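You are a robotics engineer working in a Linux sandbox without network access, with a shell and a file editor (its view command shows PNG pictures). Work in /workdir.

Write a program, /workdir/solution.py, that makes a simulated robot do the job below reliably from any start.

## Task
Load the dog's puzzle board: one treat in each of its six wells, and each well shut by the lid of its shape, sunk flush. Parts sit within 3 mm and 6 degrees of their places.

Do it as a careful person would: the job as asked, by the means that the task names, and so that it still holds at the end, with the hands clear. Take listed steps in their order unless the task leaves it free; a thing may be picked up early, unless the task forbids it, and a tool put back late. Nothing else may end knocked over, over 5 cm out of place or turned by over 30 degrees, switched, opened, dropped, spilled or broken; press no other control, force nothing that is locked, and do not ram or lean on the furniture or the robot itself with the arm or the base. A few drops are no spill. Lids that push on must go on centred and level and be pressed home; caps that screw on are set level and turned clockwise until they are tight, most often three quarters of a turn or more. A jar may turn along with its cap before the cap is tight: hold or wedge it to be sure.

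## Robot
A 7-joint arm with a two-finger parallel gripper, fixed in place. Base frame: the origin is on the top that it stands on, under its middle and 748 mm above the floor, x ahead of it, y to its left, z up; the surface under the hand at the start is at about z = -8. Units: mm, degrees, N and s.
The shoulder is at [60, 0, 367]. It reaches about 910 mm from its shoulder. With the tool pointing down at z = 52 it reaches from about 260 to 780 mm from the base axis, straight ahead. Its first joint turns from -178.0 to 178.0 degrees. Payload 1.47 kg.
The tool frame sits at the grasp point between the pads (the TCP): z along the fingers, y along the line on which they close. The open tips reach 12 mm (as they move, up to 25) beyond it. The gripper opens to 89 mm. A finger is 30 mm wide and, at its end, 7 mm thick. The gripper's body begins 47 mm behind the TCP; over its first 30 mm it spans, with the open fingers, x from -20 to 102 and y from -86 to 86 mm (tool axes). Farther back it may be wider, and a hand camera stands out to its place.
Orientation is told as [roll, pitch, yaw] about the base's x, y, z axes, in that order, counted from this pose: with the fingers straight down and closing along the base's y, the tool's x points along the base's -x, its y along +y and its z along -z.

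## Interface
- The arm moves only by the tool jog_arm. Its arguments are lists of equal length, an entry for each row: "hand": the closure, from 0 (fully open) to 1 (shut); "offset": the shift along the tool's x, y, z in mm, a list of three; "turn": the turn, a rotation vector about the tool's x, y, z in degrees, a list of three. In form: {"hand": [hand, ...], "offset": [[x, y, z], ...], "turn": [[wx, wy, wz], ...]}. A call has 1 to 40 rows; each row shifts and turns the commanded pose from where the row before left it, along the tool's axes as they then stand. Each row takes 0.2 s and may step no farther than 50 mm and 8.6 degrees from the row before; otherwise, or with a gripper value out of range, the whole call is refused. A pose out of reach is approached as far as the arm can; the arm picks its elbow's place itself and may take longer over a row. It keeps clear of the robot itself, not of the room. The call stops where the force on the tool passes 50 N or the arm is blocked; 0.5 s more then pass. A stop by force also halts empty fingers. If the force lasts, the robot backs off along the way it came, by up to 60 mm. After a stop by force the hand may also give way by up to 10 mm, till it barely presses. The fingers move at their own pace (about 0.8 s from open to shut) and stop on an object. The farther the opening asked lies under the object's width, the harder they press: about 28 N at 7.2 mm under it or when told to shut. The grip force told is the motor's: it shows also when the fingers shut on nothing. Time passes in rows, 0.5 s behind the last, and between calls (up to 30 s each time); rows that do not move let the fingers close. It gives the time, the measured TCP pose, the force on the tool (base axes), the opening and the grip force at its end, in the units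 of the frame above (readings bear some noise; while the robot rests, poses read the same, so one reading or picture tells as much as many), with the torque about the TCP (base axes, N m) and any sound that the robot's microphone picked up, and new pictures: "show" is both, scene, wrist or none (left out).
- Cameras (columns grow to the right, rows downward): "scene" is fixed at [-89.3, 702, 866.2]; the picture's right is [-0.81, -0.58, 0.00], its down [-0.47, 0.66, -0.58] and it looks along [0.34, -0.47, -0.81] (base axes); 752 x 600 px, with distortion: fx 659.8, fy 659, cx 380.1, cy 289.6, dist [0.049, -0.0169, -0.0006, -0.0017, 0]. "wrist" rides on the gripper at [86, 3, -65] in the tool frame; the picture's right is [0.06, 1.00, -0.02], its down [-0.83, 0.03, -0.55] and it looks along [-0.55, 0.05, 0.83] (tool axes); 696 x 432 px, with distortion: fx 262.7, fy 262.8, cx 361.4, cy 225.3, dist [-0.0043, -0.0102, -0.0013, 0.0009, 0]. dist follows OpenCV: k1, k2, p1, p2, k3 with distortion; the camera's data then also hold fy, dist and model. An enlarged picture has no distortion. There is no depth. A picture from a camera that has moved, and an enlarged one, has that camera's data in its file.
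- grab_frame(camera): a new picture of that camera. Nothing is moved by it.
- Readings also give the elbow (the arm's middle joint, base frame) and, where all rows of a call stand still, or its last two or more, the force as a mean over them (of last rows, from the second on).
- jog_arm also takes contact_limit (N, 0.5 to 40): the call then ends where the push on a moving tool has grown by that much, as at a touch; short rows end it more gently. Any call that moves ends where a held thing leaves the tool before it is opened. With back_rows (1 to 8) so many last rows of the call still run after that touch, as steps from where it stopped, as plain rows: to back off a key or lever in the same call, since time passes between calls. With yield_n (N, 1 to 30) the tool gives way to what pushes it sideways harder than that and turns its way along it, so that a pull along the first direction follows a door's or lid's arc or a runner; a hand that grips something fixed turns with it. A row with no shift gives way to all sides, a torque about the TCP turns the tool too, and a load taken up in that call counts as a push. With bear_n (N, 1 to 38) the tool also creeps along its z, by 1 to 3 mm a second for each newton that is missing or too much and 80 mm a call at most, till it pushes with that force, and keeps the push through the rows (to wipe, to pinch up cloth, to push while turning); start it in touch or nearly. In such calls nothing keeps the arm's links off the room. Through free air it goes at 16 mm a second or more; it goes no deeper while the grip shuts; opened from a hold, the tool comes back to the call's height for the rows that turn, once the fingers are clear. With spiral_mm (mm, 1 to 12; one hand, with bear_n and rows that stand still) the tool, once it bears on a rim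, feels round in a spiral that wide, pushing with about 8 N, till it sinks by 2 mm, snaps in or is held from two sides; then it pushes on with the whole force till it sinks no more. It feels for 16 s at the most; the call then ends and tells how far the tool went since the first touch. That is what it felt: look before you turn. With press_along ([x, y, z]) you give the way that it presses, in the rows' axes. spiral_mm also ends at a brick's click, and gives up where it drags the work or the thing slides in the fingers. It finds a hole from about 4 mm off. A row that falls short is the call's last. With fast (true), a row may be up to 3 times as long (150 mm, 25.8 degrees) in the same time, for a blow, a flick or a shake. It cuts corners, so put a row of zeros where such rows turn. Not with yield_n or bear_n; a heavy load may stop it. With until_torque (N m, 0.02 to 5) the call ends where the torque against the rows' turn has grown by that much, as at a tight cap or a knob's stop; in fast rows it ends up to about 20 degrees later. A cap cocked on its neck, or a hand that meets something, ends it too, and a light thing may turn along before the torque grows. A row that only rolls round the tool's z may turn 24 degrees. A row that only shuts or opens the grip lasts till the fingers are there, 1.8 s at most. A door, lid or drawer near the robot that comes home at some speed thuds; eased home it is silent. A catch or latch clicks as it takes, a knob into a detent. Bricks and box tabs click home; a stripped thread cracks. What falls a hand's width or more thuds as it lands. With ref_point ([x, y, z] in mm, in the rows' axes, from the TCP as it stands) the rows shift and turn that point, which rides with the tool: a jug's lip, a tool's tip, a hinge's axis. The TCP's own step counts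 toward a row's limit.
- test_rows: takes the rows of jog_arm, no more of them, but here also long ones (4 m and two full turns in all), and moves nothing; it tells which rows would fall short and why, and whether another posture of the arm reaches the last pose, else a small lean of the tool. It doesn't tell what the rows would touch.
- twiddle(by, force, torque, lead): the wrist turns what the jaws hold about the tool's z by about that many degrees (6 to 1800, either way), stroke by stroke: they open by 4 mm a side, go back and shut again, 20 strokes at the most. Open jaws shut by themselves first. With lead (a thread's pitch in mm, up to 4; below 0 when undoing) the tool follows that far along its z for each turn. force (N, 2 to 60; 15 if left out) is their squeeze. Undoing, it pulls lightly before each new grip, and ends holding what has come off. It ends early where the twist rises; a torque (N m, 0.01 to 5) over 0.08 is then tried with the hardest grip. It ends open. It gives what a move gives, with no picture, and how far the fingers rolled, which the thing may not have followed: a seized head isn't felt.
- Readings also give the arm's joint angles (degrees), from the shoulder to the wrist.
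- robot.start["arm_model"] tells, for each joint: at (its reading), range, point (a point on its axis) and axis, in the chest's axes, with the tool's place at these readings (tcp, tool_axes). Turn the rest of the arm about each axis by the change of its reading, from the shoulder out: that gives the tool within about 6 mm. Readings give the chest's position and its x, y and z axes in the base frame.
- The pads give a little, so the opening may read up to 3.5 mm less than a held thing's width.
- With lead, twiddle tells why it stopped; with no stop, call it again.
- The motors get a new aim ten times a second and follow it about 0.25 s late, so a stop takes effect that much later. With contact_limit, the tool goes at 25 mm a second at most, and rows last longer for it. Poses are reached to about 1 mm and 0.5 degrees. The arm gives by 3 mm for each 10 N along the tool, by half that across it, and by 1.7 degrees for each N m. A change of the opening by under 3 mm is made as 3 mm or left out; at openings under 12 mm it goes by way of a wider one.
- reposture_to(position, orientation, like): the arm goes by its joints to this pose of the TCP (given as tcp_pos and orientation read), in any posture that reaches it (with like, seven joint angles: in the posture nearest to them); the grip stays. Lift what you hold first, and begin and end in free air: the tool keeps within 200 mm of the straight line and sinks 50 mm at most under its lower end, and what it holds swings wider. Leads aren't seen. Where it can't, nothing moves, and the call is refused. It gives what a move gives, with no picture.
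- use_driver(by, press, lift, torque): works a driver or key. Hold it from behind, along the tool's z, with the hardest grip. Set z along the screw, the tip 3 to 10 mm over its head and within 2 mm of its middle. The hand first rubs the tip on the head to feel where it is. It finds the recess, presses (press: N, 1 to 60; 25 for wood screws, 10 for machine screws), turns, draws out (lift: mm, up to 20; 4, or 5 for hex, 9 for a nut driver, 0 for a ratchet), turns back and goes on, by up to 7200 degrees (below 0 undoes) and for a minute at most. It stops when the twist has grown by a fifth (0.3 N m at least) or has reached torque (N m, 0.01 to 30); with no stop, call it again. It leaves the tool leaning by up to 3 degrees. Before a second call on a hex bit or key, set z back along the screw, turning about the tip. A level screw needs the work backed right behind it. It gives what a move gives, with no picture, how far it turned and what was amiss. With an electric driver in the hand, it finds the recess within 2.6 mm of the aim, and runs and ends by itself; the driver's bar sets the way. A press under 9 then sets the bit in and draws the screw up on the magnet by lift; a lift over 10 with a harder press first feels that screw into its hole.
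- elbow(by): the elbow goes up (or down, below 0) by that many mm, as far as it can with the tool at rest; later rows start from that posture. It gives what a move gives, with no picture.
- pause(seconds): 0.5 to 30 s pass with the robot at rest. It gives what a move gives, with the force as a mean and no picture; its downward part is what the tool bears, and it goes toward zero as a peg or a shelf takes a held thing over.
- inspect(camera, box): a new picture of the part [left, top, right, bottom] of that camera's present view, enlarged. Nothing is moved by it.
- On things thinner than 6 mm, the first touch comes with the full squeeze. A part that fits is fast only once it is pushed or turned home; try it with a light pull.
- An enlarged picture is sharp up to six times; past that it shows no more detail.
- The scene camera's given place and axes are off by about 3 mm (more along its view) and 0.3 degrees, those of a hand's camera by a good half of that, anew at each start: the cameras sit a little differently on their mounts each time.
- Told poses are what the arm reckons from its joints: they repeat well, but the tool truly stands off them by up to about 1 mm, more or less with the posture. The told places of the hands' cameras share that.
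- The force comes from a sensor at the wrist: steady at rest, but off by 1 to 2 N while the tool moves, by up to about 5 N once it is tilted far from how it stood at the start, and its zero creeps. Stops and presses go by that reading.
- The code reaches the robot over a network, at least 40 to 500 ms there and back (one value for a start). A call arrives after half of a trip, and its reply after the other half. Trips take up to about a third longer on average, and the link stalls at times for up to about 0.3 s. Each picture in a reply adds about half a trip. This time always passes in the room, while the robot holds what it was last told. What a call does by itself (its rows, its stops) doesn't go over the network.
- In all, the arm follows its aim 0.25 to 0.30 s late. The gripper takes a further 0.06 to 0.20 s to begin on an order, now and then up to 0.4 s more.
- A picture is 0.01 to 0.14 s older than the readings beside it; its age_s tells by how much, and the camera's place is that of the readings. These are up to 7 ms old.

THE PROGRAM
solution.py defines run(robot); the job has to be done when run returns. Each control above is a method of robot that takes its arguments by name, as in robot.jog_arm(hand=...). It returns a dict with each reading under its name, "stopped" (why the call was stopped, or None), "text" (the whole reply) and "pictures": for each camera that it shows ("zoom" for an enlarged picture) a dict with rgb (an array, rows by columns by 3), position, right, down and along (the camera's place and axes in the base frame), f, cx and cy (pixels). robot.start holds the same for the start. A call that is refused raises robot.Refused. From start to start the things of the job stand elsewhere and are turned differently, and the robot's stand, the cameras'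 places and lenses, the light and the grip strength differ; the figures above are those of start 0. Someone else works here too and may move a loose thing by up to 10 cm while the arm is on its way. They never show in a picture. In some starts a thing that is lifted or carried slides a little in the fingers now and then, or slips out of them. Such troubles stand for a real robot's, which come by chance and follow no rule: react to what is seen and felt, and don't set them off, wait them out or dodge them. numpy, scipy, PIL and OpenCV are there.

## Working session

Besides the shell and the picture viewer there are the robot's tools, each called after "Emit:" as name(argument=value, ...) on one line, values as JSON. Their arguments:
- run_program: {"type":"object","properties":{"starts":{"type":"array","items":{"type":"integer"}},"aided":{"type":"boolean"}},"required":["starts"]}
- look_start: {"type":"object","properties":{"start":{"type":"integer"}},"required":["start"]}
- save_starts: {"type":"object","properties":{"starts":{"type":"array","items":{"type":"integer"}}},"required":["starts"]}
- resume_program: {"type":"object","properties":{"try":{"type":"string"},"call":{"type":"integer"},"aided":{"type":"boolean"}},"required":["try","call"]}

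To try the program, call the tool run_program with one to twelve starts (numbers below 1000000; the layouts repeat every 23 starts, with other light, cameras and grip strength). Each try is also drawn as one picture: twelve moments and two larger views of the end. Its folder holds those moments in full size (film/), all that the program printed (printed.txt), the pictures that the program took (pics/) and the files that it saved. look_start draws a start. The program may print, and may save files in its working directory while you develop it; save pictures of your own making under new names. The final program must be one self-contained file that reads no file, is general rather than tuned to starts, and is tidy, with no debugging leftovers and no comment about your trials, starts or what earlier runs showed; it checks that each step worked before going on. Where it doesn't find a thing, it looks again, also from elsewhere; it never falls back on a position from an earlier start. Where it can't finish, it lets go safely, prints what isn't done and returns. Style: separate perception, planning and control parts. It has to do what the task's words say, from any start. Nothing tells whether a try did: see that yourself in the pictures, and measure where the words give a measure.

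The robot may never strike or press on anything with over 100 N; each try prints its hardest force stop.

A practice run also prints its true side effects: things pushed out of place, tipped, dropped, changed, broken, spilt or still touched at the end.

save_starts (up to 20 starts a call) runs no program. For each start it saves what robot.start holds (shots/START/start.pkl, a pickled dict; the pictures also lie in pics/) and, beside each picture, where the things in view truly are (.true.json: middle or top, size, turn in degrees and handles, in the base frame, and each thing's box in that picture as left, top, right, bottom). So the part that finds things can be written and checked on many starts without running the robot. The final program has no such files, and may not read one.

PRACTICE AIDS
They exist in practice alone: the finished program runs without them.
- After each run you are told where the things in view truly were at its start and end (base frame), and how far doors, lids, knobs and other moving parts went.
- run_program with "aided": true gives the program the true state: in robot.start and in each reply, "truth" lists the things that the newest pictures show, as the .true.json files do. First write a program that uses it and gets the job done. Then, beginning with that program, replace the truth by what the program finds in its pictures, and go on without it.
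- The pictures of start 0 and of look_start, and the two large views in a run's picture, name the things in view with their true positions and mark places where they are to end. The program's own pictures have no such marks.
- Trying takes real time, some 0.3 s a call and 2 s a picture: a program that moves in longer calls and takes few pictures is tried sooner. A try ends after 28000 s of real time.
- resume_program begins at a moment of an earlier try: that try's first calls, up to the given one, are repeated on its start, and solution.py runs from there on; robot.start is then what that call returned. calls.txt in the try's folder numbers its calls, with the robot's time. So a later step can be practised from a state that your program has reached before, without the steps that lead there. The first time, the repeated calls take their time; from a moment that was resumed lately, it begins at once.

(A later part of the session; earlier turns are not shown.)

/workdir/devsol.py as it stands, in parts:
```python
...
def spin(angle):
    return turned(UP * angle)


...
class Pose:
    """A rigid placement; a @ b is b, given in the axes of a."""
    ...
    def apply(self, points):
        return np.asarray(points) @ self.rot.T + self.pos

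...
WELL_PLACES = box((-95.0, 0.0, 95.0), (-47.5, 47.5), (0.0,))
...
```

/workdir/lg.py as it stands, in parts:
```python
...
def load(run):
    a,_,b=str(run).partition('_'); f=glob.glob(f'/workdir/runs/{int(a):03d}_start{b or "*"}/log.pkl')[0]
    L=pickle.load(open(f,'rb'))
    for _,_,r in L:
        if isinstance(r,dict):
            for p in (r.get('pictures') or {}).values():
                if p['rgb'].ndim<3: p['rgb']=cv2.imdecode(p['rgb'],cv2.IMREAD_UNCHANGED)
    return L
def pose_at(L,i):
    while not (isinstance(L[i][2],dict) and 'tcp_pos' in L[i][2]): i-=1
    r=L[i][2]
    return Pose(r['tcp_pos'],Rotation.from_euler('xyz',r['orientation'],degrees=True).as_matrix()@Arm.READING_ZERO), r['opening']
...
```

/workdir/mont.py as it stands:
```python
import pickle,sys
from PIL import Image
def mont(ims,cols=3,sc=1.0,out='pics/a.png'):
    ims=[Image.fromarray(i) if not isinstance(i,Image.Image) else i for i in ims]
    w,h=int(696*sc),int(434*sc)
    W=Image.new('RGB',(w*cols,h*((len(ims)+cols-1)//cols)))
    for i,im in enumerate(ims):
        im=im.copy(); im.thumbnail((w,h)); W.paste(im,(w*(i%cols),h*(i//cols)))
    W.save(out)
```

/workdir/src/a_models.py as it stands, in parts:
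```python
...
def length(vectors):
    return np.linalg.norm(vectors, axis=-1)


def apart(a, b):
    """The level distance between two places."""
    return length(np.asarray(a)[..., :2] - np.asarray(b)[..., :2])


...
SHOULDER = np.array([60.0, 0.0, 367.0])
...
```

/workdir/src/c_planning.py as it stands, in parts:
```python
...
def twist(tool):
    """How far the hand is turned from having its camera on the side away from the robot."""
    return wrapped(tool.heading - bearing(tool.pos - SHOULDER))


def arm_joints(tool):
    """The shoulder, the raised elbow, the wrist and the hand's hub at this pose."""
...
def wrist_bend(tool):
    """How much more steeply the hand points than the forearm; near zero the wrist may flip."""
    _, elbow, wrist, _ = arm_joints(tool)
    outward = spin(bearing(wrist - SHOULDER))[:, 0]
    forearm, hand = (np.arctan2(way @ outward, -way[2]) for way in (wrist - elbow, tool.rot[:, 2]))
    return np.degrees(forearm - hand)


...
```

```bash
cd /workdir && sed -n 1,300p src/b_perception.py
```

```text
# ======================================================================================
# Perception
# ======================================================================================

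def camera_pose(picture):
    axes = np.array([picture["right"], picture["down"], picture["along"]]).T
    return Pose(picture["position"], Rotation.from_matrix(axes).as_matrix())


class View:
    """An undistorted picture of the hand's camera, with the parts that the hand hides."""

    def __init__(self, picture, tool, gap, mount_error):
        self.f = picture["f"]
        self.centre = np.array([picture["cx"], picture["cy"]])
        rgb = np.ascontiguousarray(picture["rgb"])
        self.clear = np.ones(rgb.shape[:2], bool)
        if picture.get("dist") is not None:
            lens = np.array([[self.f, 0, self.centre[0]],
                             [0, picture["fy"], self.centre[1]], [0, 0, 1]])
            distortion = np.array(picture["dist"], float)
            rgb = cv2.undistort(rgb, lens, distortion)
            self.clear = cv2.undistort(np.float32(self.clear), lens, distortion) > 0.99
        self.told = camera_pose(picture)
        self.correct(mount_error)
        self.rgb = np.float32(rgb)
        self.light = np.log(self.rgb.mean(axis=2) + 8)
        smooth = cv2.GaussianBlur(self.rgb, (0, 0), 0.8)
        # Red over green and green over blue, much the same in light and in shade.
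        self.colour = -np.diff(smooth, axis=2) / (smooth.mean(axis=2, keepdims=True) + 10)
        for ranges in hand_boxes(gap)[:-1]:
            grown = [(min(span) - 1.5, max(span) + 1.5) for span in ranges]
            self.clear &= ~self.cover(tool.apply(box(*grown)))

    def correct(self, mount_error):
        self.camera = self.told @ Pose().nudged(mount_error)

    def in_axes_of(self, frame):
        view = copy.copy(self)
        view.camera = frame.inverse() @ self.camera
        return view

    def project(self, points):
        local = (points - self.camera.pos) @ self.camera.rot
        return self.centre + self.f * local[..., :2] / np.maximum(local[..., 2:], 3.0)

    def on_plane(self, pixels, z):
        slopes = (pixels - self.centre) / self.f
        rays = np.insert(slopes, 2, 1.0, axis=-1) @ self.camera.rot.T
        return self.camera.pos + rays * (z - self.camera.pos[2]) / rays[..., 2:]

    def pixel_size(self, point):
        return (point - self.camera.pos) @ self.camera.rot[:, 2] / self.f

    def cover(self, points):
        """The pixels that the convex hull of these points covers."""
        mask = np.zeros(self.clear.shape, np.uint8)
        pixels = np.int32(np.clip(self.project(points), -30000, 30000).round())
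        return cv2.fillConvexPoly(mask, cv2.convexHull(pixels), 1) > 0

    def sees(self, points):
        return sample(self.clear, self.project(points)) > 0.99


def sample(image, pixels):
    """An image's values at fractional pixels; zero outside it."""
    grid = np.float32(pixels if pixels.ndim == 3 else pixels.reshape(1, -1, 2))
    values = cv2.remap(np.float32(image), grid, None, cv2.INTER_LINEAR)
    return values.reshape(pixels.shape[:-1] + image.shape[2:])


def level_grid(middle, cells, step):
    offsets = np.arange(-cells, cells + 1) * step
    xs, ys = np.meshgrid(offsets, offsets)
    return middle + np.dstack([xs, ys, np.zeros_like(xs)])


def depth_inside(mask):
    return cv2.distanceTransform(np.uint8(mask), cv2.DIST_L2, 5)


class TopView:
    """A view redrawn as seen from straight above, on a level plane."""

    def __init__(self, view, z, step):
        self.step = step
        cells = int(1.4 * (view.camera.pos[2] - z) / step)
        self.points = level_grid([*view.camera.pos[:2], z], cells, step)
        self.pixels = view.project(self.points)
        self.seen = self.take(view.clear & ~view.cover(box(*STAND_PLATE))) > 0.99
        self.colour, self.light = self.take(view.colour), self.take(view.light)
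        self.table_colour = np.array([-0.14, 0.14])
        for spread in (0.17, 0.1, 0.1):
            self.table = self.seen & (length(self.colour - self.table_colour) < spread)
            if self.table.any():
                self.table_colour = np.median(self.colour[self.table], axis=0)

    def take(self, image):
        return sample(image, self.pixels)

    def at(self, layer, points):
        return sample(layer, (points - self.points[0, 0])[..., :2] / self.step)


# ---- The board -----------------------------------------------------------------------

def board_template(heading, scale, step):
    """Weights that ask for wood on the board's top, and for none in its wells or around it."""
    local = level_grid(np.zeros(3), int(225 / step), step) @ spin(heading) / scale
    outside = (np.abs(local[..., :2]) - BOARD_HALF).max(axis=-1)
    to_well = length(local[:, :, None] - WELL_PLACES).min(axis=-1)
    top, wells, around = (outside < 0) & (to_well > 33), to_well < 20, abs(outside - 10) < 10
    return np.float32(top / top.sum() - 0.5 * wells / wells.sum() - 0.5 * around / around.sum())


def spot_board(view, z, scales):
    """The board's rough pose and how well it matches there (2 at best)."""
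    top = TopView(view, z, 5.0)
    brightest = cv2.morphologyEx(top.light, cv2.MORPH_CLOSE, np.ones((17, 17)))
    redness, yellowness = top.colour[..., 0], top.colour[..., 1]
    wood = ((redness > top.table_colour[0] + 0.09) & (redness < 0.42) & (yellowness > 0.08)
            & (yellowness < 0.55) & (top.light > brightest - 0.3))
    evidence = np.float32(np.where(wood, 1, -1) * top.seen)
    best = (-np.inf, None)
    for heading, scale in itertools.product(range(0, 180, 4), scales):
        scores = cv2.filter2D(evidence, -1, board_template(heading, scale, top.step),
                              borderType=cv2.BORDER_CONSTANT)
        _, score, _, (column, row) = cv2.minMaxLoc(scores)
        if score > best[0]:
            best = (score, Board(Pose(top.points[row, column], spin(heading)), scale))
    return best


def along_sides(corners, count):
    """Points along a polygon's sides, and the outward normals there."""
    sides = np.roll(corners, -1, axis=0) - corners
    shares = np.linspace(0.0, 1.0, max(1, count // len(corners)) + 2)[1:-1] * 0.86 + 0.07
    points = corners[:, None] + shares[:, None] * sides[:, None]
    normals = np.cross(sides, UP) / length(sides)[:, None]
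    return points.reshape(-1, 3), np.repeat(normals, len(shares), axis=0)


def rim_edges(shape, place):
    return along_sides(place.apply(shape.outline(WELL_PLAY, -CHAMFER)), 48)


def board_edges(board):
    """Points on the board's border and open rims, at scale 1, with normals toward the wood."""
    x, y = BOARD_HALF
    border, outward = along_sides(box((-x, x), (-y, y), (-CHAMFER,))[[0, 2, 3, 1]], 120)
    edges = [(border, -outward)]
    edges += [rim_edges(well.shape, well.place) for well in board.wells if not well.shut]
    return [np.vstack(part) for part in zip(*edges)]


def edge_slopes(view, board, edges, offsets):
    """How fast the light rises per mm across each edge point, and which points are in sight."""
    points, normals = board.pose.apply(edges[0] * board.scale), edges[1] @ board.pose.rot.T
    lines = points[:, None] + offsets[:, None] * normals[:, None]
    sideways = np.cross(normals, UP)[:, None]
    light = np.mean([sample(view.light, view.project(lines + shift * sideways))
                     for shift in (-1.0, -0.5, 0.0, 0.5, 1.0)], axis=0)
    step = offsets[1] - offsets[0]
    slopes = ndimage.gaussian_filter1d(light, 2.0, axis=1, order=1, mode="nearest") / step
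    in_sight = (view.sees(lines - sideways) & view.sees(lines + sideways)).all(axis=1)
    in_sight &= sample(view.cover(box(*STAND_PLATE)), view.project(points)) == 0
    return lines, slopes * in_sight[:, None], in_sight


def mark_edges(view, board, edges, roam, reach):
    """Where the edge points show: all slide together by up to roam, then each by up to reach."""
    step = max(0.1, reach / 25)
    span = 1.5 * roam + reach
    offsets = np.arange(-span, span + step, step)
    lines, slopes, in_sight = edge_slopes(view, board, edges, offsets)
    rows = np.arange(len(lines))
    slides = level_grid(np.zeros(3), int(roam / 0.4), 0.4).reshape(-1, 3) @ edges[1].T
    support = np.clip(slopes, 0.0, 0.5)[rows, np.int32((slides + span) / step + 0.5)]
    slide = slides[support.sum(axis=1).argmax()]
    slopes = slopes * (np.abs(offsets - slide[:, None]) <= reach)
    found = slopes.max(axis=1) > 0.06 / max(1.0, reach / 3)
    return found, view.project(lines[rows, slopes.argmax(axis=1)][found]), in_sight.sum()


def fit_board(board, views, leeway, passes, mount_error=None):
    """Fit the board to its edges; leeway is that of x, y, z, heading and scale in percent.

    With mount_error, the error of the camera's mount is fitted too. Gives the board, that
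    error, and the share of the edge points in sight that lie where they should.
    """
    edges = board_edges(board)
    values = np.zeros(5)
    if mount_error is not None:
        values, leeway = np.r_[values, mount_error], np.r_[leeway, 3, 3, 4, 0.3, 0.3, 0.3]

    def adjust(values):
        if mount_error is not None:
            for view in views:
                view.correct(values[5:])
        return replace(board, pose=board.pose.nudged(np.r_[values[:3], 0, 0, values[3]]),
                       scale=board.scale * (1 + values[4] / 100))

    def misses(values):
        trial = adjust(values)
        gaps = []
        for view, (found, pixels, _) in zip(views, marks):
            shown = view.on_plane(pixels, trial.top - CHAMFER * trial.scale)
            local = trial.pose.inverse().apply(shown) / trial.scale
            gaps.append(((local - edges[0][found]) * edges[1][found]).sum(axis=1))
        return np.concatenate(gaps)

    for roam, reach in passes:
        marks = [mark_edges(view, adjust(values), edges, roam, reach) for view in views]
        values = robust_fit(misses, values, leeway, "soft_l1", 0.25)
    in_sight = max(30, sum(count for _, _, count in marks))
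    return adjust(values), values[5:], np.sum(np.abs(misses(values)) < 0.8) / in_sight


def robust_fit(misses, start, leeway, loss, tolerance):
    """Least squares on the misses (mm), each value loosely held near zero by its leeway."""
    def residuals(values):
        return np.r_[misses(values), np.repeat(0.15 * values / leeway, 16)]
    return least_squares(residuals, start, loss=loss, f_scale=tolerance, ftol=1e-4,
                         max_nfev=40).x


def name_wells(view, board):
    """Which shape each of the six wells has, and which way round."""
    def contrast(shape, place):
        _, slopes, in_sight = edge_slopes(view, board, rim_edges(shape, place),
                                          np.arange(-1.5, 1.6, 0.1))
        return np.clip(slopes.max(axis=1), 0.0, 0.25).sum() / max(1, in_sight.sum())

    matches = [[max(((contrast(shape, Pose(pos, spin(angle))), -angle)
                     for angle in (0, 90, 180, 270))) for shape in SHAPES] for pos in WELL_PLACES]
    scores, angles = np.moveaxis(matches, 2, 0)
    return [Well(SHAPES[j], Pose(WELL_PLACES[i], spin(-angles[i, j])))
            for i, j in zip(*linear_sum_assignment(-scores))]


def wood_colour(view, board):
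    """The colour of the board's top in this view; None if too little of it shows."""
    points = box(np.linspace(-145, 145, 30), np.linspace(-95, 95, 20), (0.0,))
    points = points[length(points[:, None] - WELL_PLACES).min(axis=1) > 40]
    points = board.pose.apply(points * board.scale)
    pixels = view.project(points[view.sees(points)])
    return np.median(sample(view.colour, pixels), axis=0) if len(pixels) > 10 else None


def against_wood(colours, wood):
    """Which colours are as ruddy as a treat, and which are no shade of the wood."""
    ruddy = (colours - wood) @ (1.0, -1.0) > 0.24
    return ruddy, ruddy | (length(colours - wood) > 0.4)


def holds_treat(view, board, well):
    """Whether a treat lies in the well's pocket; None if the pocket is hidden."""
    grid = level_grid(np.zeros(3), 30, 1.0).reshape(-1, 3)
    points = board.seat(well).apply(grid * board.scale)
    pocket, ledge = length(grid) < POCKET_RADIUS, abs(length(grid) - 25.0) < 4.5
    seen, wood = view.sees(points), wood_colour(view, board)
    if wood is None or seen[pocket].mean() < 0.8:
        return None
    ruddy, foreign = against_wood(sample(view.colour, view.project(points)), wood)
    note("pocket", well=well.shape.name, ruddy=(ruddy & seen & pocket).sum(), foreign=(foreign & seen & pocket).sum(), ledge=(foreign & seen & ledge).sum())  # DEV
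    if np.sum(foreign & seen & ledge) > 60:
        return None
    return bool(np.sum(ruddy & seen & pocket) > 120)


# ---- Loose things --------------------------------------------------------------------

@dataclass(eq=False)
class Spot:
    """A patch of colour that looks like a lid or a treat."""
    is_lid: bool
    pos: np.ndarray


def bare_wood(view, board):
    """The pixels that show the board itself or the lids that sit in it."""
    whole = view.cover(board.corners((0.0, BOARD_HEIGHT), grown=6.0))
    wood = wood_colour(view, board)
    if wood is None or not board.wells:
        return whole
    whole &= ~against_wood(view.colour, wood)[1]
    for well in board.wells:
        if well.shut:
            lid = [well.shape.outline(4.0, LID_THICKNESS), polygon(15.0, z=LID_HEIGHT + 3)]
            whole |= view.cover(board.seat(well).apply(np.vstack(lid) * board.scale))
    return whole


def in_pocket(view, pixel, board):
    return any(apart(view.on_plane(pixel, seat.pos[2]), seat.pos) < 0.8 * POCKET_RADIUS
               for seat in map(board.seat, board.wells))


def find_spots(view, top, board):
    """The lids and treats that a top view shows, told apart by their girth and colour."""
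```

```bash
cd /workdir && sed -n 300,540p src/b_perception.py; cat t3.py brief.py lg.py ed.py; ls runs runs/008_start1
```

```text
    """The lids and treats that a top view shows, told apart by their girth and colour."""
    vivid = (top.seen & (length(top.colour - top.table_colour) > 0.2)
             & (length(top.colour) > 0.28) & (top.light > np.log(28)))
    ground = depth_inside(top.table) * top.step > 5
    if board is not None:
        wood = top.take(bare_wood(view, board)) > 0.5
        vivid &= ~wood
        ground |= wood
    girth = cv2.GaussianBlur(depth_inside(vivid) * top.step, (0, 0), 1.0)
    window = np.ones((2 * int(9 / top.step) + 1,) * 2)
    peaks = np.argwhere((girth > 4.5) & (girth < 40) & (girth == cv2.dilate(girth, window)))
    unseen_or_ground, vivid = np.float32(ground | ~top.seen), np.float32(vivid)
    surroundings = np.array([polygon(radius) for radius in range(40, 200, 12)])
    spots = []
    for cell in sorted(map(tuple, peaks), key=lambda cell: -girth[cell]):
        pos, is_lid = top.points[cell], bool(girth[cell] > 15.5)
        colour = np.median(top.at(top.colour, pos + polygon(girth[cell] / 2)), axis=0)
        beside = top.at(unseen_or_ground, pos + surroundings[:6 if is_lid else None])
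        on_table = beside.max(axis=0).mean() > 0.82
        brown = 0.25 < colour[0] < 0.9 and -0.05 < colour[1] < 0.6
        alone = top.at(vivid, pos + polygon(21.0)).mean() < 0.35
        if board is not None and board.covers(view.on_plane(top.pixels[cell], board.top)):
            pos = view.on_plane(top.pixels[cell], board.top + 10.0)
            alone &= not in_pocket(view, top.pixels[cell], board)
        taken = any(apart(pos, spot.pos) < (40 if spot.is_lid else 15) for spot in spots)
        if on_table and not taken and (is_lid or (brown and alone)):
            spots.append(Spot(is_lid, pos))
    return spots


class TableMap:
    """Where loose things and bare table were last seen."""

    STEP = 10.0

    def __init__(self):
        self.spots = []
        self.cells = level_grid(np.zeros(3), 95, self.STEP)
        self.bare = np.zeros(self.cells.shape[:2], bool)

    def update(self, view, board):
        """Take in a wide view; gives the spots that it shows."""
        z = 12.0 + (0.0 if board is None else board.foot)
        height = view.camera.pos[2] - z
        top = TopView(view, z, height / 250)

        def in_sight(spot):
            around = spot.pos + polygon(22.0 if spot.is_lid else 10.0)
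            return (apart(spot.pos, view.camera.pos) < 1.1 * height
                    and top.at(top.seen, around).min() > 0.5)

        fresh = [spot for spot in find_spots(view, top, board)
                 if in_sight(spot) and apart(spot.pos, SHOULDER) < 900]
        self.spots = fresh + [
            old for old in self.spots if not in_sight(old) and not any(
                new.is_lid == old.is_lid and apart(new.pos, old.pos) < 20 for new in fresh)]
        self.bare = np.where(top.at(top.seen, self.cells) > 0.99,
                             top.at(top.table, self.cells) > 0.3, self.bare)
        return fresh

    def of_kind(self, is_lid):
        return [spot for spot in self.spots if spot.is_lid == is_lid]

    def is_table(self, place):
        return self.bare[apart(self.cells, place) < 200].mean() > 0.45

    def free_places(self, radius):
        return self.cells[depth_inside(self.bare) * self.STEP > radius]


def trace(view, inner, outer):
    """The outline (pixels) and colour of the thing that shows at inner, and not at outer."""
    looks = np.dstack([view.colour, 0.15 * cv2.GaussianBlur(view.light, (0, 0), 0.8)])
    inner, outer = (view.project(points[view.sees(points)]) for points in (inner, outer))
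    if len(inner) < 5 or len(outer) < 10:
        raise Setback("the thing is out of sight")
    own = np.median(sample(looks, inner), axis=0)
    others = np.unique(np.round(sample(looks, outer) / 0.08), axis=0) * 0.08
    others = others[length(others - own) > 0.3 * length(own[:2])]
    to_own = length(looks - own)
    mask = view.clear & (to_own < 0.7 * length(own[:2]))
    for other in others:
        mask[mask] = to_own[mask] < length(looks[mask] - other)
    mask = cv2.morphologyEx(np.uint8(mask), cv2.MORPH_OPEN, np.ones((3, 3)))
    contours = cv2.findContours(mask, cv2.RETR_EXTERNAL, cv2.CHAIN_APPROX_NONE)[0]
    hits = [sum(cv2.pointPolygonTest(contour, tuple(pixel), False) > 0 for pixel in inner)
            if len(contour) > 40 else 0 for contour in contours]
    if max(hits, default=0) < 0.3 * len(inner):
        raise Setback("nothing stands out where the thing should be")
    rough = contours[int(np.argmax(hits))][:, 0].astype(float)
    tangents = ndimage.gaussian_filter1d(rough, 3.0, axis=0, order=1, mode="wrap")
    normals = tangents[:, ::-1] * (1, -1) / (length(tangents)[:, None] + 1e-9)
    lines = rough[:, None] + np.arange(-4.0, 4.1, 0.25)[:, None] * normals[:, None]
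    hues = np.diff(sample(view.rgb, lines), axis=2)
    slopes = length(ndimage.gaussian_filter1d(hues, 3.0, axis=1, order=1, mode="nearest"))
    outline = lines[np.arange(len(lines)), slopes.argmax(axis=1)]
    outline = outline[(sample(view.clear, lines) > 0.99).all(axis=1)]
    if len(outline) < 20:
        raise Setback("too little of the thing shows")
    return outline[::max(1, len(outline) // 150)], own[:2]


def trace_at(view, is_lid, middle):
    """Trace the lid or treat whose bulk lies about this point."""
    radii = ((5.0, 10.0, 15.0), (54.0, 60.0)) if is_lid else ((2.0, 4.0), (21.0, 25.0))
    facing = Pose(middle, np.eye(3) if is_lid else view.camera.rot)
    return trace(view, *(facing.apply(np.vstack([polygon(r) for r in rings])) for rings in radii))


def hull_sides(corners):
    """The start, run and outward normal of each side of the convex hull of these pixels."""
    hull = corners[cv2.convexHull(np.float32(corners), returnPoints=False)[:, 0]]
    sides = np.roll(hull, -1, axis=0) - hull
    return hull, sides, sides[:, ::-1] * (1, -1) / (length(sides)[:, None] + 1e-9)


def beyond_solid(view, solid, pose, pixels):
    """How many mm the pixels lie outside a solid's silhouette; below zero inside it."""
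    hulls = [hull_sides(view.project(pose.apply(part))) for part in solid]
    gaps = [(pixels @ normals.T - (starts * normals).sum(axis=1)).max(axis=1)
            for starts, _, normals in hulls]
    return np.min(gaps, axis=0) * view.pixel_size(pose.pos)


def silhouette(view, solid, pose):
    """Pixels along the part of a solid's silhouette that is in sight, and the normals there."""
    spacing = 0.8 / view.pixel_size(pose.pos)
    marks = []
    for part in solid:
        starts, sides, normals = hull_sides(view.project(pose.apply(part)))
        ends = np.r_[0.0, np.cumsum(length(sides))]
        places = np.interp(np.arange(0.0, ends[-1] - 0.1, spacing), ends, np.arange(len(ends)))
        index = np.int32(places)
        marks.append(np.c_[starts[index] + sides[index] * (places % 1)[:, None], normals[index]])
    pixels, normals = np.hsplit(np.vstack(marks), 2)
    shown = ((beyond_solid(view, solid, pose, pixels) > -0.1)
             & (sample(view.clear, pixels + 4 * normals) > 0.99)
             & (sample(view.clear, pixels - 4 * normals) > 0.99))
    return pixels[shown], normals[shown]


def snap(view, thing, reach):
    """The colour edges within reach (mm) of a thing's silhouette, and how many were sought."""
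    pixels, normals = silhouette(view, thing.solid, thing.pose)
    if len(pixels) < 12:
        raise Setback("the thing is out of sight")
    span = reach / view.pixel_size(thing.pose.pos) + 3.0
    lines = pixels[:, None] + np.arange(-span, span, 0.5)[:, None] * normals[:, None]
    hues = np.diff(sample(view.rgb, lines), axis=2)
    slopes = length(ndimage.gaussian_filter1d(hues, 2.0, axis=1, order=1, mode="nearest"))
    unlike = length(sample(view.colour, lines) - thing.colour)
    unlike[sample(view.clear, lines) < 0.99] = np.nan
    leaving = np.nan_to_num(unlike[:, 12:] - unlike[:, :-12])
    scores = slopes[:, 6:-6] * np.clip(leaving - 0.08, 0.0, 0.5)
    edges = lines[np.arange(len(lines)), scores.argmax(axis=1) + 6]
    return edges[scores.max(axis=1) > 0], len(pixels)


def fit_solid(solid, sightings, guess, leeway):
    """The pose at which a solid has the outlines seen, and its misfit in mm."""
    def misses(change):
        pose = guess.nudged(change)
        return np.concatenate([beyond_solid(view, solid, pose, outline)
                               for view, outline in sightings])

    change = robust_fit(misses, np.zeros(6), leeway, "soft_l1", 1.0)
    change = robust_fit(misses, change, leeway, "cauchy", 0.3)
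    return guess.nudged(change), np.minimum(np.abs(misses(change)), 3.0).mean()


def follow(thing, view, leeway, sightings=(), reaches=(9.0, 3.0, 1.2)):
    """The thing as a view shows it near its known pose, and the share of its outline that fits."""
    guess = thing.pose
    for reach in reaches:
        outline, sought = snap(view, thing, reach)
        if len(outline) < 10:
            return thing, 0.0
        pose, _ = fit_solid(thing.solid, [*sightings, (view, outline)], guess, leeway)
        thing = replace(thing, pose=pose)
    return thing, np.sum(np.abs(beyond_solid(view, thing.solid, pose, outline)) < 0.7) / sought


def recognise(view, spot, board, shapes):
    """The lid (of one of these shapes) or the treat at a spot, from one view from above."""
    outline, colour = trace_at(view, spot.is_lid, spot.pos)
    ground = board.ground(spot.pos)
    middle = view.on_plane(outline, ground + 9.0).mean(axis=0)
    leeway = (50, 50, 1, 0.3, 0.3, 200)
    fits = []
    for shape in shapes if spot.is_lid else [None]:
        for heading in range(0, shape.period if shape else 90, 30):
            thing = Thing(shape, board.scale, Pose([*middle[:2], ground], spin(heading)), colour)
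            thing.pose, misfit = fit_solid(thing.solid, [(view, outline)], thing.pose, leeway)
            fits.append((misfit, thing))
    misfit, thing = min(fits, key=lambda fit: fit[0])
    thing, agreement = follow(thing, view, leeway, reaches=(3.0, 1.2))
    note("recognise", thing, agreement=agreement, misfit=misfit, next=min([m for m, t in fits if t.shape != thing.shape], default=0))  # DEV
    if agreement < (0.7 if spot.is_lid else 0.55):
        raise Setback("the spot is no part of the puzzle")
    outline, _ = snap(view, thing, 1.2)
    # One view tells little of the height, but nothing lies under the ground.
    thing.pose = thing.pose.raised(max(0.0, ground - thing.pose.pos[2]))
    thing.sunk = any(well.shape == thing.shape and sits_in(view, board, well, thing)
                     for well in board.wells if apart(board.seat(well).pos, spot.pos) < 20)
    return thing, (view, outline[::3])


def pin_down(thing, sighting, view):
    """The thing's pose from an earlier sighting together with a view from another side."""
    tilt = 5.0 if thing.shape else 0.3
    thing, agreement = follow(thing, view, (20, 20, 20, tilt, tilt, 50), [sighting])
    note("pin", thing, agreement=agreement)  # DEV
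    if agreement < 0.5:
        raise Setback("the thing no longer lies as it was seen")
    return thing if thing.pose.tilt > 3.5 else replace(thing, pose=thing.pose.levelled())


def find_in_hand(view, tool, held):
    """A held thing as it sits now; it may have slid, or swung between the pads."""
    for leeway, needed in (((1.5, 0.7, 1, 0.5, 3, 2), 0.95), ((8, 1, 8, 1, 15, 10), 0.5)):
        thing, agreement = follow(held, view.in_axes_of(tool), leeway)
        note("held", replace(thing, pose=tool @ thing.pose), agreement=agreement, change=np.r_[thing.pose.pos - held.pose.pos, turn_of(thing.pose.rot @ held.pose.rot.T)])  # DEV
        if agreement > needed:
            return thing
    raise Setback("the held thing is hard to make out")


def sits_in(view, board, well, lid):
    """Whether the lid's top shows just where it does when it is sunk in the well."""
    seat = board.seat(well)
    seen, agreement = follow(replace(lid, pose=seat, sunk=True), view,
                             (3, 3, 0.001, 0.001, 0.001, 2), reaches=(4.0, 1.2))
    offset = seat.inverse() @ seen.pose
    note("sits", well=well.shape.name, agreement=agreement, off=offset.pos, turn=turn_of(offset.rot))  # DEV
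    return agreement > 0.6 and length(offset.pos) < 2.5 and abs(offset.heading) < 6.0

from lg import *
import sys
L=load(sys.argv[1])
for i in range(int(sys.argv[2]),min(len(L),int(sys.argv[3]))):
    n,kw,r=L[i]
    if isinstance(r,dict) and 'tcp_pos' in r and n!='grab_frame':
        p,_=pose_at(L,i)
        print(i,n[:4],len(kw.get('hand',[])),{k:v for k,v in kw.items() if k not in('hand','offset','turn','like','position','orientation')},f"t={r['t']}",p.pos,f"tw={twist(p):.0f} lean={180-p.tilt:.0f}",np.round(r['joint angles']).astype(int),np.int32(r['elbow']),r['opening'],r['ft_force'],'STOP' if r['stopped'] else '')
    elif isinstance(r,str): print(i,n,r)
"""Summarise notes: only what is unusual."""
import sys,re,glob,numpy as np
def vec(s,k):
    m=re.search(re.escape(k)+r'\[([^\]]*)\]',s); return np.array(m.group(1).split(),float) if m else None
def num(s,k):
    m=re.search(re.escape(k)+r'(-?[\d.]+)',s); return float(m.group(1)) if m else None
for f in sorted(glob.glob(f'runs/{int(sys.argv[1]):03d}_start{sys.argv[2] if len(sys.argv)>2 else "*"}/notes.txt')):
    print('==',f); el=0
    for s in open(f):
        s=s.rstrip(); tag=s.split('] ',1)[-1].split(' ')[0] if s.startswith('[') else ''
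        a=num(s,'agreement='); e=vec(s,'ERR '); show=True
        if tag in('map','survey','line'): show=False
        elif tag=='elbow': show=False; el+=1
        elif tag=='spot_board': show=num(s,'score=')<1.5
        elif tag=='find_board': show=a<.85
        elif tag=='recognise': show=a<.8 or (e is not None and abs(e[:2]).max()>2.5) or 0<num(s,'next=')<num(s,'misfit=')+.5
        elif tag=='pin': show=a<.7 or (e is not None and abs(e).max()>2.5) or num(s,'tilt=')>3
        elif tag=='held': show=a<.8 or (e is not None and abs(e).max()>2.5) or abs(vec(s,'change=')).max()>2.5
        elif tag=='sight_well': show=a<.8 or abs(vec(s,'change=')).max()>2
        elif tag=='drop': show=abs(vec(s,'err=')).max()>1.5
        elif tag=='pocket': show=not(num(s,'ruddy=')<20 or 280<num(s,'ruddy=')<480) or num(s,'ledge=')>30
        elif tag=='lowered': show=num(s,'force=')>8 or vec(s,'err=')[2]>1.2
        elif tag=='flush': show=abs(num(s,'proud='))>1
        elif tag=='sits': show=a<.85 or abs(vec(s,'off=')).max()>1.5 or abs(vec(s,'turn=')).max()>3
        if show: print(re.sub(r' +',' ',s)[:230])
    print('elbow raised',el)
import pickle,cv2,glob,numpy as np
from devsol import *
import devsol
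from mont import mont
def load(run):
    a,_,b=str(run).partition('_'); f=glob.glob(f'/workdir/runs/{int(a):03d}_start{b or "*"}/log.pkl')[0]
    L=pickle.load(open(f,'rb'))
    for _,_,r in L:
        if isinstance(r,dict):
            for p in (r.get('pictures') or {}).values():
                if p['rgb'].ndim<3: p['rgb']=cv2.imdecode(p['rgb'],cv2.IMREAD_UNCHANGED)
    return L
def pose_at(L,i):
    while not (isinstance(L[i][2],dict) and 'tcp_pos' in L[i][2]): i-=1
    r=L[i][2]
    return Pose(r['tcp_pos'],Rotation.from_euler('xyz',r['orientation'],degrees=True).as_matrix()@Arm.READING_ZERO), r['opening']
def pic(L,i):
    p=L[i][2]['pictures']; return p.get('zoom') or p['wrist']
def view(L,i,me=np.zeros(6)):
    t,g=pose_at(L,i); return View(pic(L,i),t,g,np.array(me,float))
def draw(v,pts=None,solid=None,pose=None,im=None):
    im=np.uint8(v.rgb).copy() if im is None else im
    if solid is not None:
        for part in solid:
            h=cv2.convexHull(np.int32(v.project(pose.apply(part))*16)); cv2.polylines(im,[h],True,(0,255,255),1,cv2.LINE_AA,4)
    if pts is not None:
        for p in pts: cv2.circle(im,tuple(np.int32(p*16)),20,(255,255,255),-1,cv2.LINE_AA,4)
    return im
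def sub(f,a,b,n=1):
    import glob
    f=glob.glob(f'/workdir/src/{f}_*.py')[0]; s=open(f).read()
    assert s.count(a)==n,(s.count(a),a)
    open(f,'w').write(s.replace(a,b))
def between(f,a,b,new):
    import glob
    f=glob.glob(f'/workdir/src/{f}_*.py')[0]; s=open(f).read()
    assert s.count(a)==1,(s.count(a),a)
    i=s.index(a); j=s.index(b,i+1) if b else len(s)
    open(f,'w').write(s[:i]+new+s[j:])
runs:
002_start0
003_start0
004_start1
005_start8
006_start0
007_start1
007_start2
007_start3
008_start1
008_start2
008_start7
008_start8

runs/008_start1:
calls.txt
film
film.png
log.pkl
notes.txt
pics
printed.txt
solution.py
```

```bash
cd /workdir && python3 t3.py 8_1 225 252; python3 - <<'E'
from lg import *
L=load('8_1')
print(L[242][2]['text'])
print(L[0][2]['arm_model'])
E
cat runs/008_start1/printed.txt
```

```text
226 jog_ 11 {} t=439.6 [ 679.8 -178.3  126.9] tw=-33 lean=24 [  8  42 -23 105   0  17  41] [292  10 553] 88.4 [0.2, -0.6, 0.0] 
229 jog_ 8 {} t=444.2 [ 718.2 -221.6   78.7] tw=7 lean=0 [-19  65   1  58   0  57  -7] [331 -93 445] 37.2 [-0.1, -0.1, -0.4] 
231 jog_ 1 {} t=446.6 [ 718.6 -222.3   60.8] tw=7 lean=0 [-19  67   1  57   0  56  -7] [334 -94 433] 37.2 [0.1, 0.2, -0.5] 
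232 jog_ 22 {'contact_limit': 4.0} t=451.8 [ 718.6 -219.3   27.4] tw=7 lean=0 [-19  71   0  54  -1  54  -7] [338 -93 410] 37.2 [-0.3, -0.1, -0.2] 
233 jog_ 1 {} t=454.1 [ 718.7 -219.5   27.9] tw=7 lean=0 [-19  71   0  54  -1  54  -7] [339 -93 410] 22.8 [-0.3, 0.0, -0.2] 
234 jog_ 2 {} t=455.4 [ 718.4 -219.5   75.5] tw=7 lean=0 [-19  65   0  58  -1  57  -7] [333 -91 443] 22.8 [-0.4, 0.2, -0.4] 
235 jog_ 16 {} t=459.6 [ 249.6 -122.3  110.6] tw=21 lean=0 [-30 -14  -4 178  -4  17 -19] [ 39   6 664] 22.8 [0.3, 0.2, -0.6] 
238 jog_ 3 {} t=462.1 [261.3 -57.5  76.7] tw=4 lean=0 [-22  -2   6 180  -1   2  -3] [ 98  -9 662] 22.8 [-0.4, 0.3, -0.8] 
239 jog_ 1 {} t=463.3 [260.6 -56.7  73.5] tw=3 lean=0 [-24  -1   8 180  -2   1  -2] [106 -12 661] 22.8 [0.1, -0.1, -0.6] 
240 jog_ 1 {} t=464.9 [261.4 -57.4  71.7] tw=3 lean=1 [-31   1   3 178 -37   0  22] [110 -28 659] 22.8 [-0.3, -0.3, -0.5] 
241 jog_ 1 {} t=466.1 [260.6 -55.9  72.1] tw=4 lean=1 [-31   1   3 178 -38   0  21] [109 -26 658] 22.8 [-0.6, 0.1, -0.4] 
242 jog_ 10 {'contact_limit': 8.0} t=468.9 [260.2 -55.6  61.2] tw=3 lean=1 [-19   8 -17 173 -70  -3  47] [140 -43 650] 22.8 [-0.7, 0.1, 0.1] STOP
243 jog_ 1 {} t=474.2 [262.9 -56.5  61. ] tw=4 lean=1 [-21   8 -14 173 -66  -2  43] [140 -44 649] 29.2 [0.2, 0.4, -0.6] 
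244 jog_ 4 {'contact_limit': 8.0} t=475.7 [262.7 -56.1  60. ] tw=4 lean=1 [-18   9 -16 172 -69  -3  46] [143 -44 648] 29.6 [0.3, -0.1, 8.2] STOP
245 jog_ 2 {} t=477.7 [262.2 -55.9 107.6] tw=4 lean=1 [-11 -17  -8 181 -10  15   2] [ 23  -1 662] 29.2 [-0.3, 0.3, -0.4] 
247 jog_ 19 {} t=483.8 [797.8  37.3 122.6] tw=0 lean=24 [ 5 54 -3 80  5 23 -3] [327  22 497] 88.8 [0.3, 0.5, 0.0] 
250 jog_ 4 {} t=487.6 [820.   34.2  75. ] tw=-1 lean=28 [ 5 63 -3 73  6 16 -3] [345  22 450] 37.2 [0.6, -0.4, 0.1] 
t: 468.9
tcp_pos: [260.2, -55.6, 61.2]
orientation: [0.1, 0.6, 167.9]
ft_force: [-0.7, 0.1, 0.1]
torque: [0.04, -0.24, 0.01]
opening: 22.8
finger_force: 27.6
joint angles: [-18.6, 8.0, -16.6, 172.6, -69.8, -2.6, 46.8]
elbow: [140.9, -43.0, 650.3]
joints allow a turn about the tool's z of: [230.0, -230.0]
chest position: [-0.1, -0.0, 366.9]
chest axes: [[1.0, 0.0, 0.0001], [0.0, 1.0, 0.0], [-0.0001, 0.0, 1.0]]
stops so far: 1, the hardest at 100 N
stopped in row 10: the force on the tool passed its limit at 100 N (the readings are from after the stop); the commanded pose is now the measured one
{'at': [-87.41, 38.95, 98.22, 130.38, -43.69, 64.04, -144.32], 'range': [[-175.0, 175.0], [-116.0, 118.0], [-175.0, 175.0], [-3.0, 181.0], [-175.0, 175.0], [-95.0, 178.0], [-175.0, 175.0]], 'point': [[60.0, 0.0, 0.0], [60.0, 0.0, 0.0], [68.3, -184.0, 227.9], [120.0, -175.8, 232.6], [421.4, -25.1, 133.9], [421.4, -25.1, 133.9], [483.2, 19.5, 37.1]], 'axis': [[0.0, 0.0, 1.0], [0.999, 0.0452, 0.0], [0.0284, -0.6281, 0.7777], [-0.1776, 0.7624, 0.6222], [0.7309, 0.5256, -0.4354], [-0.5836, 0.812, 0.0006], [0.0017, 0.002, -1.0]], 'slides': [False, False, False, False, False, False, False], 'tcp': [483.5, 19.8, -112.7], 'tool_axes': [[-1.0, -0.0005, -0.0017], [-0.0005, 1.0, 0.002], [0.0017, 0.002, -1.0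]]}
Done: each of the six wells holds a treat and is shut by its lid.
cpu 23s
```

```bash
cd /workdir && cat > t7.py <<'E'
from lg import *
import glob,pickle
for f in sorted(glob.glob('runs/*/log.pkl')):
    L=pickle.load(open(f,'rb')); prev=None
    print('==',f)
    for i,(n,kw,r) in enumerate(L):
        if isinstance(r,dict) and 'joint angles' in r and n in('jog_arm',):
            p,_=pose_at(L,i); j=np.array(r['joint angles'])
            if prev is not None:
                d=length(p.pos-prev[0].pos); dj=abs(j-prev[1])
                hard=r['stopped'] and 'passed its limit' in r['stopped']
                if (d<45 and dj[[0,2,4]].max()>8) or hard:
                    w=arm_joints(p)[2]
                    print(i,f"d={d:.0f} r={apart(p.pos,SHOULDER):.0f} z={p.pos[2]:.0f} bend={wrist_bend(p):.0f} span={length(w-SHOULDER):.0f} tw={twist(p):.0f}",np.int32(prev[1]),np.int32(j),r['stopped'][:70] if hard else '')
            prev=(p,j)
E
python3 t7.py; cat dump.py
```

```text
== runs/003_start0/log.pkl
import pickle,json,sys,numpy as np
for s in map(int,sys.argv[1:]):
    d=pickle.load(open(f'shots/{s}/start.pkl','rb'))
    T={}
    th=json.load(open(f'shots/{s}/pics/000_scene.true.json'))['things']
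    w=d['pictures']['wrist'];sc=d['pictures']['scene']
    print('==',s,d['tcp_pos'],d['orientation'],d['joint angles'],d['chest position'],'scene',sc['position'],sc['f'],sc['rgb'].shape)
    A=np.array(d['arm_model']['tool_axes'])
    print('  wrist',np.round(A@(w['position']-d['tcp_pos']),1),np.round(A@w['along'],2),np.round(A@w['right'],2),w['f'],w['rgb'].shape,w['dist'])
    for t in th:
        if 'treat' not in t['name']:
            print('   ',t['name'][:10],t['centre'],t['size'],t['yaw'],t['tilt'],t['foot_top_z'],'r=%.0f'%np.hypot(*t['centre'][:2]), {k:v for k,v in t.items() if k not in('name','centre','size','yaw','tilt','foot_top_z','box')})
    tr=[t for t in th if 'treat' in t['name']]
    print('    treats',[(t['centre']) for t in tr],set(tuple(t['size']) for t in tr),set(t['tilt'] for t in tr),tr[0]['foot_top_z'])Traceback (most recent call last):
  File "/workdir/t7.py", line 6, in <module>
    for i,(n,kw,r) in enumerate(L):
          ^^^^^^^^
ValueError: not enough values to unpack (expected 3, got 2)
```

```bash
cd /workdir && sed -i "s#glob.glob('runs/\*/log.pkl')#glob.glob('runs/00[6-9]*/log.pkl')#" t7.py && python3 t7.py; python3 - <<'E'
import json,numpy as np
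from devsol import *
for s in range(12):
    th=json.load(open(f'shots/{s}/pics/000_scene.true.json'))['things']
    b=[t for t in th if 'board' in t['name']][0]
    P=Pose(b['centre'],spin(b['yaw'])); k=b['size'][0]/310
    w=sorted(apart(P.apply(WELL_PLACES*k),SHOULDER))
    tr=sorted(apart(t['centre'],SHOULDER) for t in th if 'treat' in t['name'] and 'tray' not in t['name'])
    li=sorted(apart(t['centre'],SHOULDER) for t in th if 'lid' in t['name'])
    print(s,'wells',np.int32(w),'treats',np.int32(tr),'lids',np.int32(li))
E
```

```text
== runs/006_start0/log.pkl
16 d=31 r=320 z=50 bend=18 span=254 tw=-30 [  5   9  20 158 -16  12  42] [ 14  17   9 156 -27   6  50] 
17 d=40 r=318 z=91 bend=26 span=244 tw=-30 [ 14  17   9 156 -27   6  50] [  3   7  24 159 -12  14  39] 
132 d=16 r=260 z=52 bend=12 span=196 tw=-41 [ 41   6   9 169 -17   4  52] [ 50  12  -1 168 -23   0  58] 
176 d=11 r=257 z=52 bend=12 span=193 tw=-22 [ 40   8   8 169 -25   2  40] [ 47  12   0 168 -30   0  43] 
206 d=31 r=351 z=24 bend=17 span=292 tw=-7 [ 22  20 -19 150  32  12 -17] [ 15  27 -10 147  39   7 -22] 
217 d=6 r=295 z=51 bend=16 span=231 tw=-31 [ 44  14 -15 160  36   6   3] [ 41  16 -12 160  38   5   2] stopped in row 4: the force on the tool passed its limit at 50 N (the 
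255 d=10 r=262 z=53 bend=12 span=198 tw=-78 [ 64  10 -16 166  41   4  47] [ 56  13  -7 165  49   2  41] 
== runs/007_start1/log.pkl
16 d=21 r=280 z=60 bend=17 span=215 tw=-18 [  0   4 -10 166   5   9  14] [ -3  11  -4 165  12   4   9] stopped in row 1: the force on the tool passed its limit at 85 N (the 
17 d=40 r=280 z=100 bend=27 span=207 tw=-19 [ -3  11  -4 165  12   4   9] [  3  -1 -14 167   0  14  19] 
31 d=32 r=316 z=50 bend=17 span=250 tw=31 [  3  28 -65 154  64  28 -76] [ -7  33 -52 151  75  26 -85] 
56 d=20 r=275 z=62 bend=16 span=208 tw=-33 [ 83  17 -65 162  58  18  -7] [ 71  21 -51 160  70  17 -17] 
67 d=29 r=408 z=52 bend=28 span=340 tw=-52 [  80  -20 -162  140  -17   20   65] [  79  -26 -162  139  -26   17   72] 
86 d=33 r=358 z=49 bend=21 span=291 tw=58 [  74  -15 -153  150  -23   16  -40] [  80  -22 -162  148  -34   11  -32] 
== runs/007_start2/log.pkl
65 d=28 r=335 z=49 bend=19 span=269 tw=3 [ 91  13 -19 155  18  13 -16] [ 85  19 -10 153  25   8 -21] 
82 d=26 r=306 z=49 bend=16 span=241 tw=-57 [117  15 -44 158  47  14  22] [109  22 -32 154  63  13   9] 
90 d=20 r=247 z=59 bend=13 span=183 tw=-72 [ 62   4 -55 170  32   7  49] [ 40  12 -26 166  63   6  25] 
101 d=27 r=337 z=49 bend=20 span=271 tw=-0 [101  16 -35 153  35  16 -25] [ 92  22 -24 151  46  12 -34] 
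109 d=19 r=318 z=60 bend=19 span=249 tw=4 [ 65  16 -45 156  44  16 -36] [ 57  20 -35 154  54  14 -44] 
== runs/007_start3/log.pkl
28 d=32 r=315 z=44 bend=16 span=251 tw=-20 [-59  10   7 159  -8  10  25] [-57  18   2 157 -17   3  32] 
46 d=29 r=290 z=45 bend=13 span=227 tw=-35 [-71   8  10 164 -12   7  44] [-62  16   0 162 -20   1  50] 
63 d=31 r=338 z=44 bend=18 span=272 tw=43 [-105   17   39  153  -42   17  -12] [-96  25  28 149 -56  14   0] 
80 d=31 r=380 z=45 bend=23 span=313 tw=35 [-112   23   37  144  -41   21   -4] [-106   29   30  142  -50   18    2] 
88 d=20 r=298 z=53 bend=17 span=233 tw=21 [-64  22  58 157 -64  21  24] [-56  27  49 154 -73  21  32] 
116 d=29 r=334 z=45 bend=18 span=268 tw=-6 [-25  16 -32 154  35  14 -19] [-34  22 -20 151  47  10 -29] 
117 d=18 r=333 z=27 bend=15 span=273 tw=-6 [-34  22 -20 151  47  10 -29] [-38  26 -15 149  55   8 -37] 
124 d=20 r=265 z=53 bend=12 span=200 tw=-6 [ 18   6 -21 168  21   5  -9] [  3  12  -2 166  36   0 -21] 
158 d=30 r=336 z=25 bend=15 span=278 tw=19 [ -8  29  45 149 -64  22  28] [ -1  34  37 145 -74  21  36] 
261 d=13 r=267 z=65 bend=15 span=198 tw=15 [-45   6  32 164 -61  16  40] [-43  11  29 161 -71  16  48] 
274 d=20 r=254 z=85 bend=4 span=149 tw=29 [ -5  -3  -4 170  -1  13 -26] [  -3    3    7  166   95    2 -110] 
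275 d=31 r=261 z=55 bend=-6 span=168 tw=29 [  -3    3    7  166   95    2 -110] [   1   14    0  157  121    4 -139] 
287 d=18 r=349 z=85 bend=18 span=254 tw=3 [ -6   9  25 152 -13  19   6] [  0  12  15 156 -28   7  18] 
288 d=29 r=350 z=56 bend=13 span=262 tw=4 [  0  12  15 156 -28   7  18] [  8  19   4 154 -37   1  25] 
== runs/008_start1/log.pkl
13 d=40 r=281 z=99 bend=26 span=206 tw=-19 [ -4  11  -3 165  14   3   8] [  3   0 -14 167   0  13  18] 
27 d=33 r=318 z=50 bend=17 span=252 tw=31 [  77   -9 -156  159  -19   12  -17] [  83  -18 -166  156  -37    7   -3] 
28 d=16 r=316 z=34 bend=14 span=255 tw=32 [  83  -18 -166  156  -37    7   -3] [  71  -25 -158  151  -63    9   16] 
47 d=33 r=409 z=49 bend=27 span=341 tw=14 [  80  -20 -167  141  -12   19   -4] [  78  -26 -167  139  -20   15    1] 
48 d=16 r=409 z=33 bend=24 span=344 tw=14 [  78  -26 -167  139  -20   15    1] [  72  -30 -163  137  -33   15   11] 
55 d=20 r=274 z=60 bend=16 span=207 tw=12 [ 56   7 -44 166  29   9 -32] [ 41  13 -25 163  51   7 -49] 
65 d=30 r=408 z=51 bend=27 span=339 tw=-52 [  80  -20 -161  141  -18   20   65] [  79  -26 -162  139  -27   16   72] 
85 d=34 r=358 z=48 bend=21 span=291 tw=58 [  81  -14 -160  151  -19   16  -43] [  82  -22 -163  148  -33   11  -33] 
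86 d=16 r=358 z=31 bend=19 span=296 tw=58 [  82  -22 -163  148  -33   11  -33] [  76  -27 -160  145  -49   11  -20] 
94 d=20 r=210 z=60 bend=9 span=146 tw=31 [  8  -4 -35 179 -29   5 -12] [-18   5   5 178   7  -4 -35] 
112 d=17 r=304 z=62 bend=19 span=235 tw=-35 [ 103  -12 -138  159  -38   13   61] [ 111  -17 -148  157  -49   11   71] 
123 d=32 r=389 z=50 bend=25 span=321 tw=27 [  92  -18 -165  145  -15   17  -15] [  90  -24 -166  143  -24   13   -9] 
124 d=17 r=389 z=33 bend=23 span=326 tw=27 [  90  -24 -166  143  -24   13   -9] [  86  -29 -163  141  -36   13    0] 
147 d=19 r=478 z=58 bend=36 span=407 tw=17 [-46  41  47 122 -51  38  18] [-21  33  20 124 -26  25   2] 
158 d=9 r=275 z=62 bend=10 span=196 tw=13 [-19   8  13 168 -29   0   7] [-10  11   2 167 -33  -1  10] 
240 d=2 r=209 z=72 bend=12 span=140 tw=3 [-24   0   7 179  -2   0  -1] [-31   1   2 178 -37   0  21] 
242 d=11 r=208 z=61 bend=8 span=142 tw=3 [-31   0   3 178 -37   0  21] [-18   8 -16 172 -69  -2  46] stopped in row 10: the force on the tool passed its limit at 100 N (th
== runs/008_start2/log.pkl
30 d=31 r=440 z=49 bend=31 span=372 tw=18 [  3  36  47 131 -50  33  17] [ 34  30  16 132 -25  20   0] 
81 d=29 r=336 z=50 bend=19 span=268 tw=3 [ 98  13 -24 155  24  13 -21] [ 90  20 -14 153  34   8 -29] 
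89 d=21 r=248 z=60 bend=12 span=182 tw=3 [  79  -27 -103  165  -75   27   48] [  90  -31 -115  163  -85   28   56] 
100 d=27 r=307 z=50 bend=17 span=242 tw=-57 [125  17 -50 157  50  17  20] [115  24 -38 154  66  16   8] 
101 d=16 r=306 z=34 bend=13 span=245 tw=-57 [115  24 -38 154  66  16   8] [110  27 -32 151  75  15   0] 
140 d=33 r=485 z=29 bend=33 span=420 tw=-31 [ 145  -32 -167  123  -15   25   41] [ 134  -40 -157  120  -35   25   56] 
150 d=8 r=247 z=62 bend=11 span=176 tw=35 [ 39   7 -28 169  52   4 -72] [ 33  10 -19 166  64   4 -82] 
== runs/008_start7/log.pkl
24 d=28 r=222 z=55 bend=8 span=160 tw=-26 [-69  -3  22 177  15   5  16] [-49   9 -15 173 -38  -4  53] 
25 d=17 r=220 z=38 bend=2 span=166 tw=-26 [-49   9 -15 173 -38  -4  53] [-41  17 -21 172 -35 -10  52] 
58 d=31 r=260 z=51 bend=11 span=196 tw=-16 [ -5   1 -12 170   2   7  13] [-15  12   1 168  19  -1   1] 
95 d=30 r=317 z=54 bend=18 span=250 tw=46 [-86  13  45 157 -37  15 -18] [-73  20  30 154 -53  12  -5] 
113 d=28 r=278 z=54 bend=14 span=213 tw=-1 [-52   4  14 167  -5   9   4] [-44  13   3 165 -18   1  13] 
121 d=19 r=339 z=63 bend=22 span=268 tw=-7 [-28  13  29 154 -25  15  24] [-21  17  21 153 -33  11  31] 
== runs/008_start8/log.pkl
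26 d=34 r=310 z=53 bend=17 span=243 tw=-22 [ 18   6  13 161  -8  12  28] [ 24  15   5 159 -17   5  35] 
43 d=32 r=364 z=54 bend=23 span=296 tw=17 [ -4  15  27 149 -23  18   0] [  1  22  18 147 -32  13   7] 
68 d=19 r=322 z=63 bend=20 span=251 tw=10 [ 38  12  35 157 -28  14  11] [ 46  16  25 155 -39  11  19] 
94 d=31 r=341 z=54 bend=21 span=273 tw=-15 [ 46  13 -30 154  26  15  -4] [ 37  20 -19 151  37  11 -13] 
102 d=19 r=262 z=64 bend=15 span=194 tw=-19 [ 85   1 -19 170   5   7  15] [ 77   8  -6 168  22   2   3] 
134 d=19 r=548 z=63 bend=44 span=474 tw=1 [ 53  47  41 107 -45  43  28] [ 74  41  17 108 -21  33  14] 
145 d=11 r=262 z=63 bend=13 span=190 tw=-28 [ 42   5  14 169 -24   4  45] [ 51   9   3 168 -34   1  53] 
202 d=17 r=554 z=64 bend=45 span=481 tw=13 [106  46 -39 106  42  42 -40] [ 83  41 -14 107  16  33 -24] 
0 wells [258 263 294 346 349 373] treats [375 390 419 445 455 464] lids [492 572 604 655 699 703]
1 wells [211 275 303 351 400 437] treats [317 358 388 389 408 409] lids [479 505 554 580 693 788]
2 wells [248 319 327 384 400 453] treats [306 336 337 382 408 440] lids [485 536 643 648 704 767]
3 wells [267 299 352 357 381 424] treats [291 314 333 339 339 380] lids [338 419 454 609 644 757]
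4 wells [363 372 401 451 459 483] treats [239 253 260 296 315 327] lids [479 564 635 642 698 778]
5 wells [382 394 470 480 558 567] treats [506 527 539 572 599 617] lids [259 312 378 388 448 484]
6 wells [285 345 374 420 422 485] treats [247 279 318 323 344 363] lids [471 539 614 649 675 787]
7 wells [339 395 422 467 508 546] treats [219 232 260 272 278 315] lids [565 612 674 679 783 831]
8 wells [262 323 354 399 401 465] treats [308 312 340 364 376 382] lids [347 494 546 607 649 763]
9 wells [313 377 392 444 450 508] treats [270 297 307 313 349 358] lids [459 541 582 625 649 724]
10 wells [248 282 343 346 372 420] treats [242 275 297 326 328 349] lids [489 583 587 595 725 782]
11 wells [243 287 333 351 366 419] treats [259 268 279 300 314 319] lids [494 606 676 686 724 762]
```

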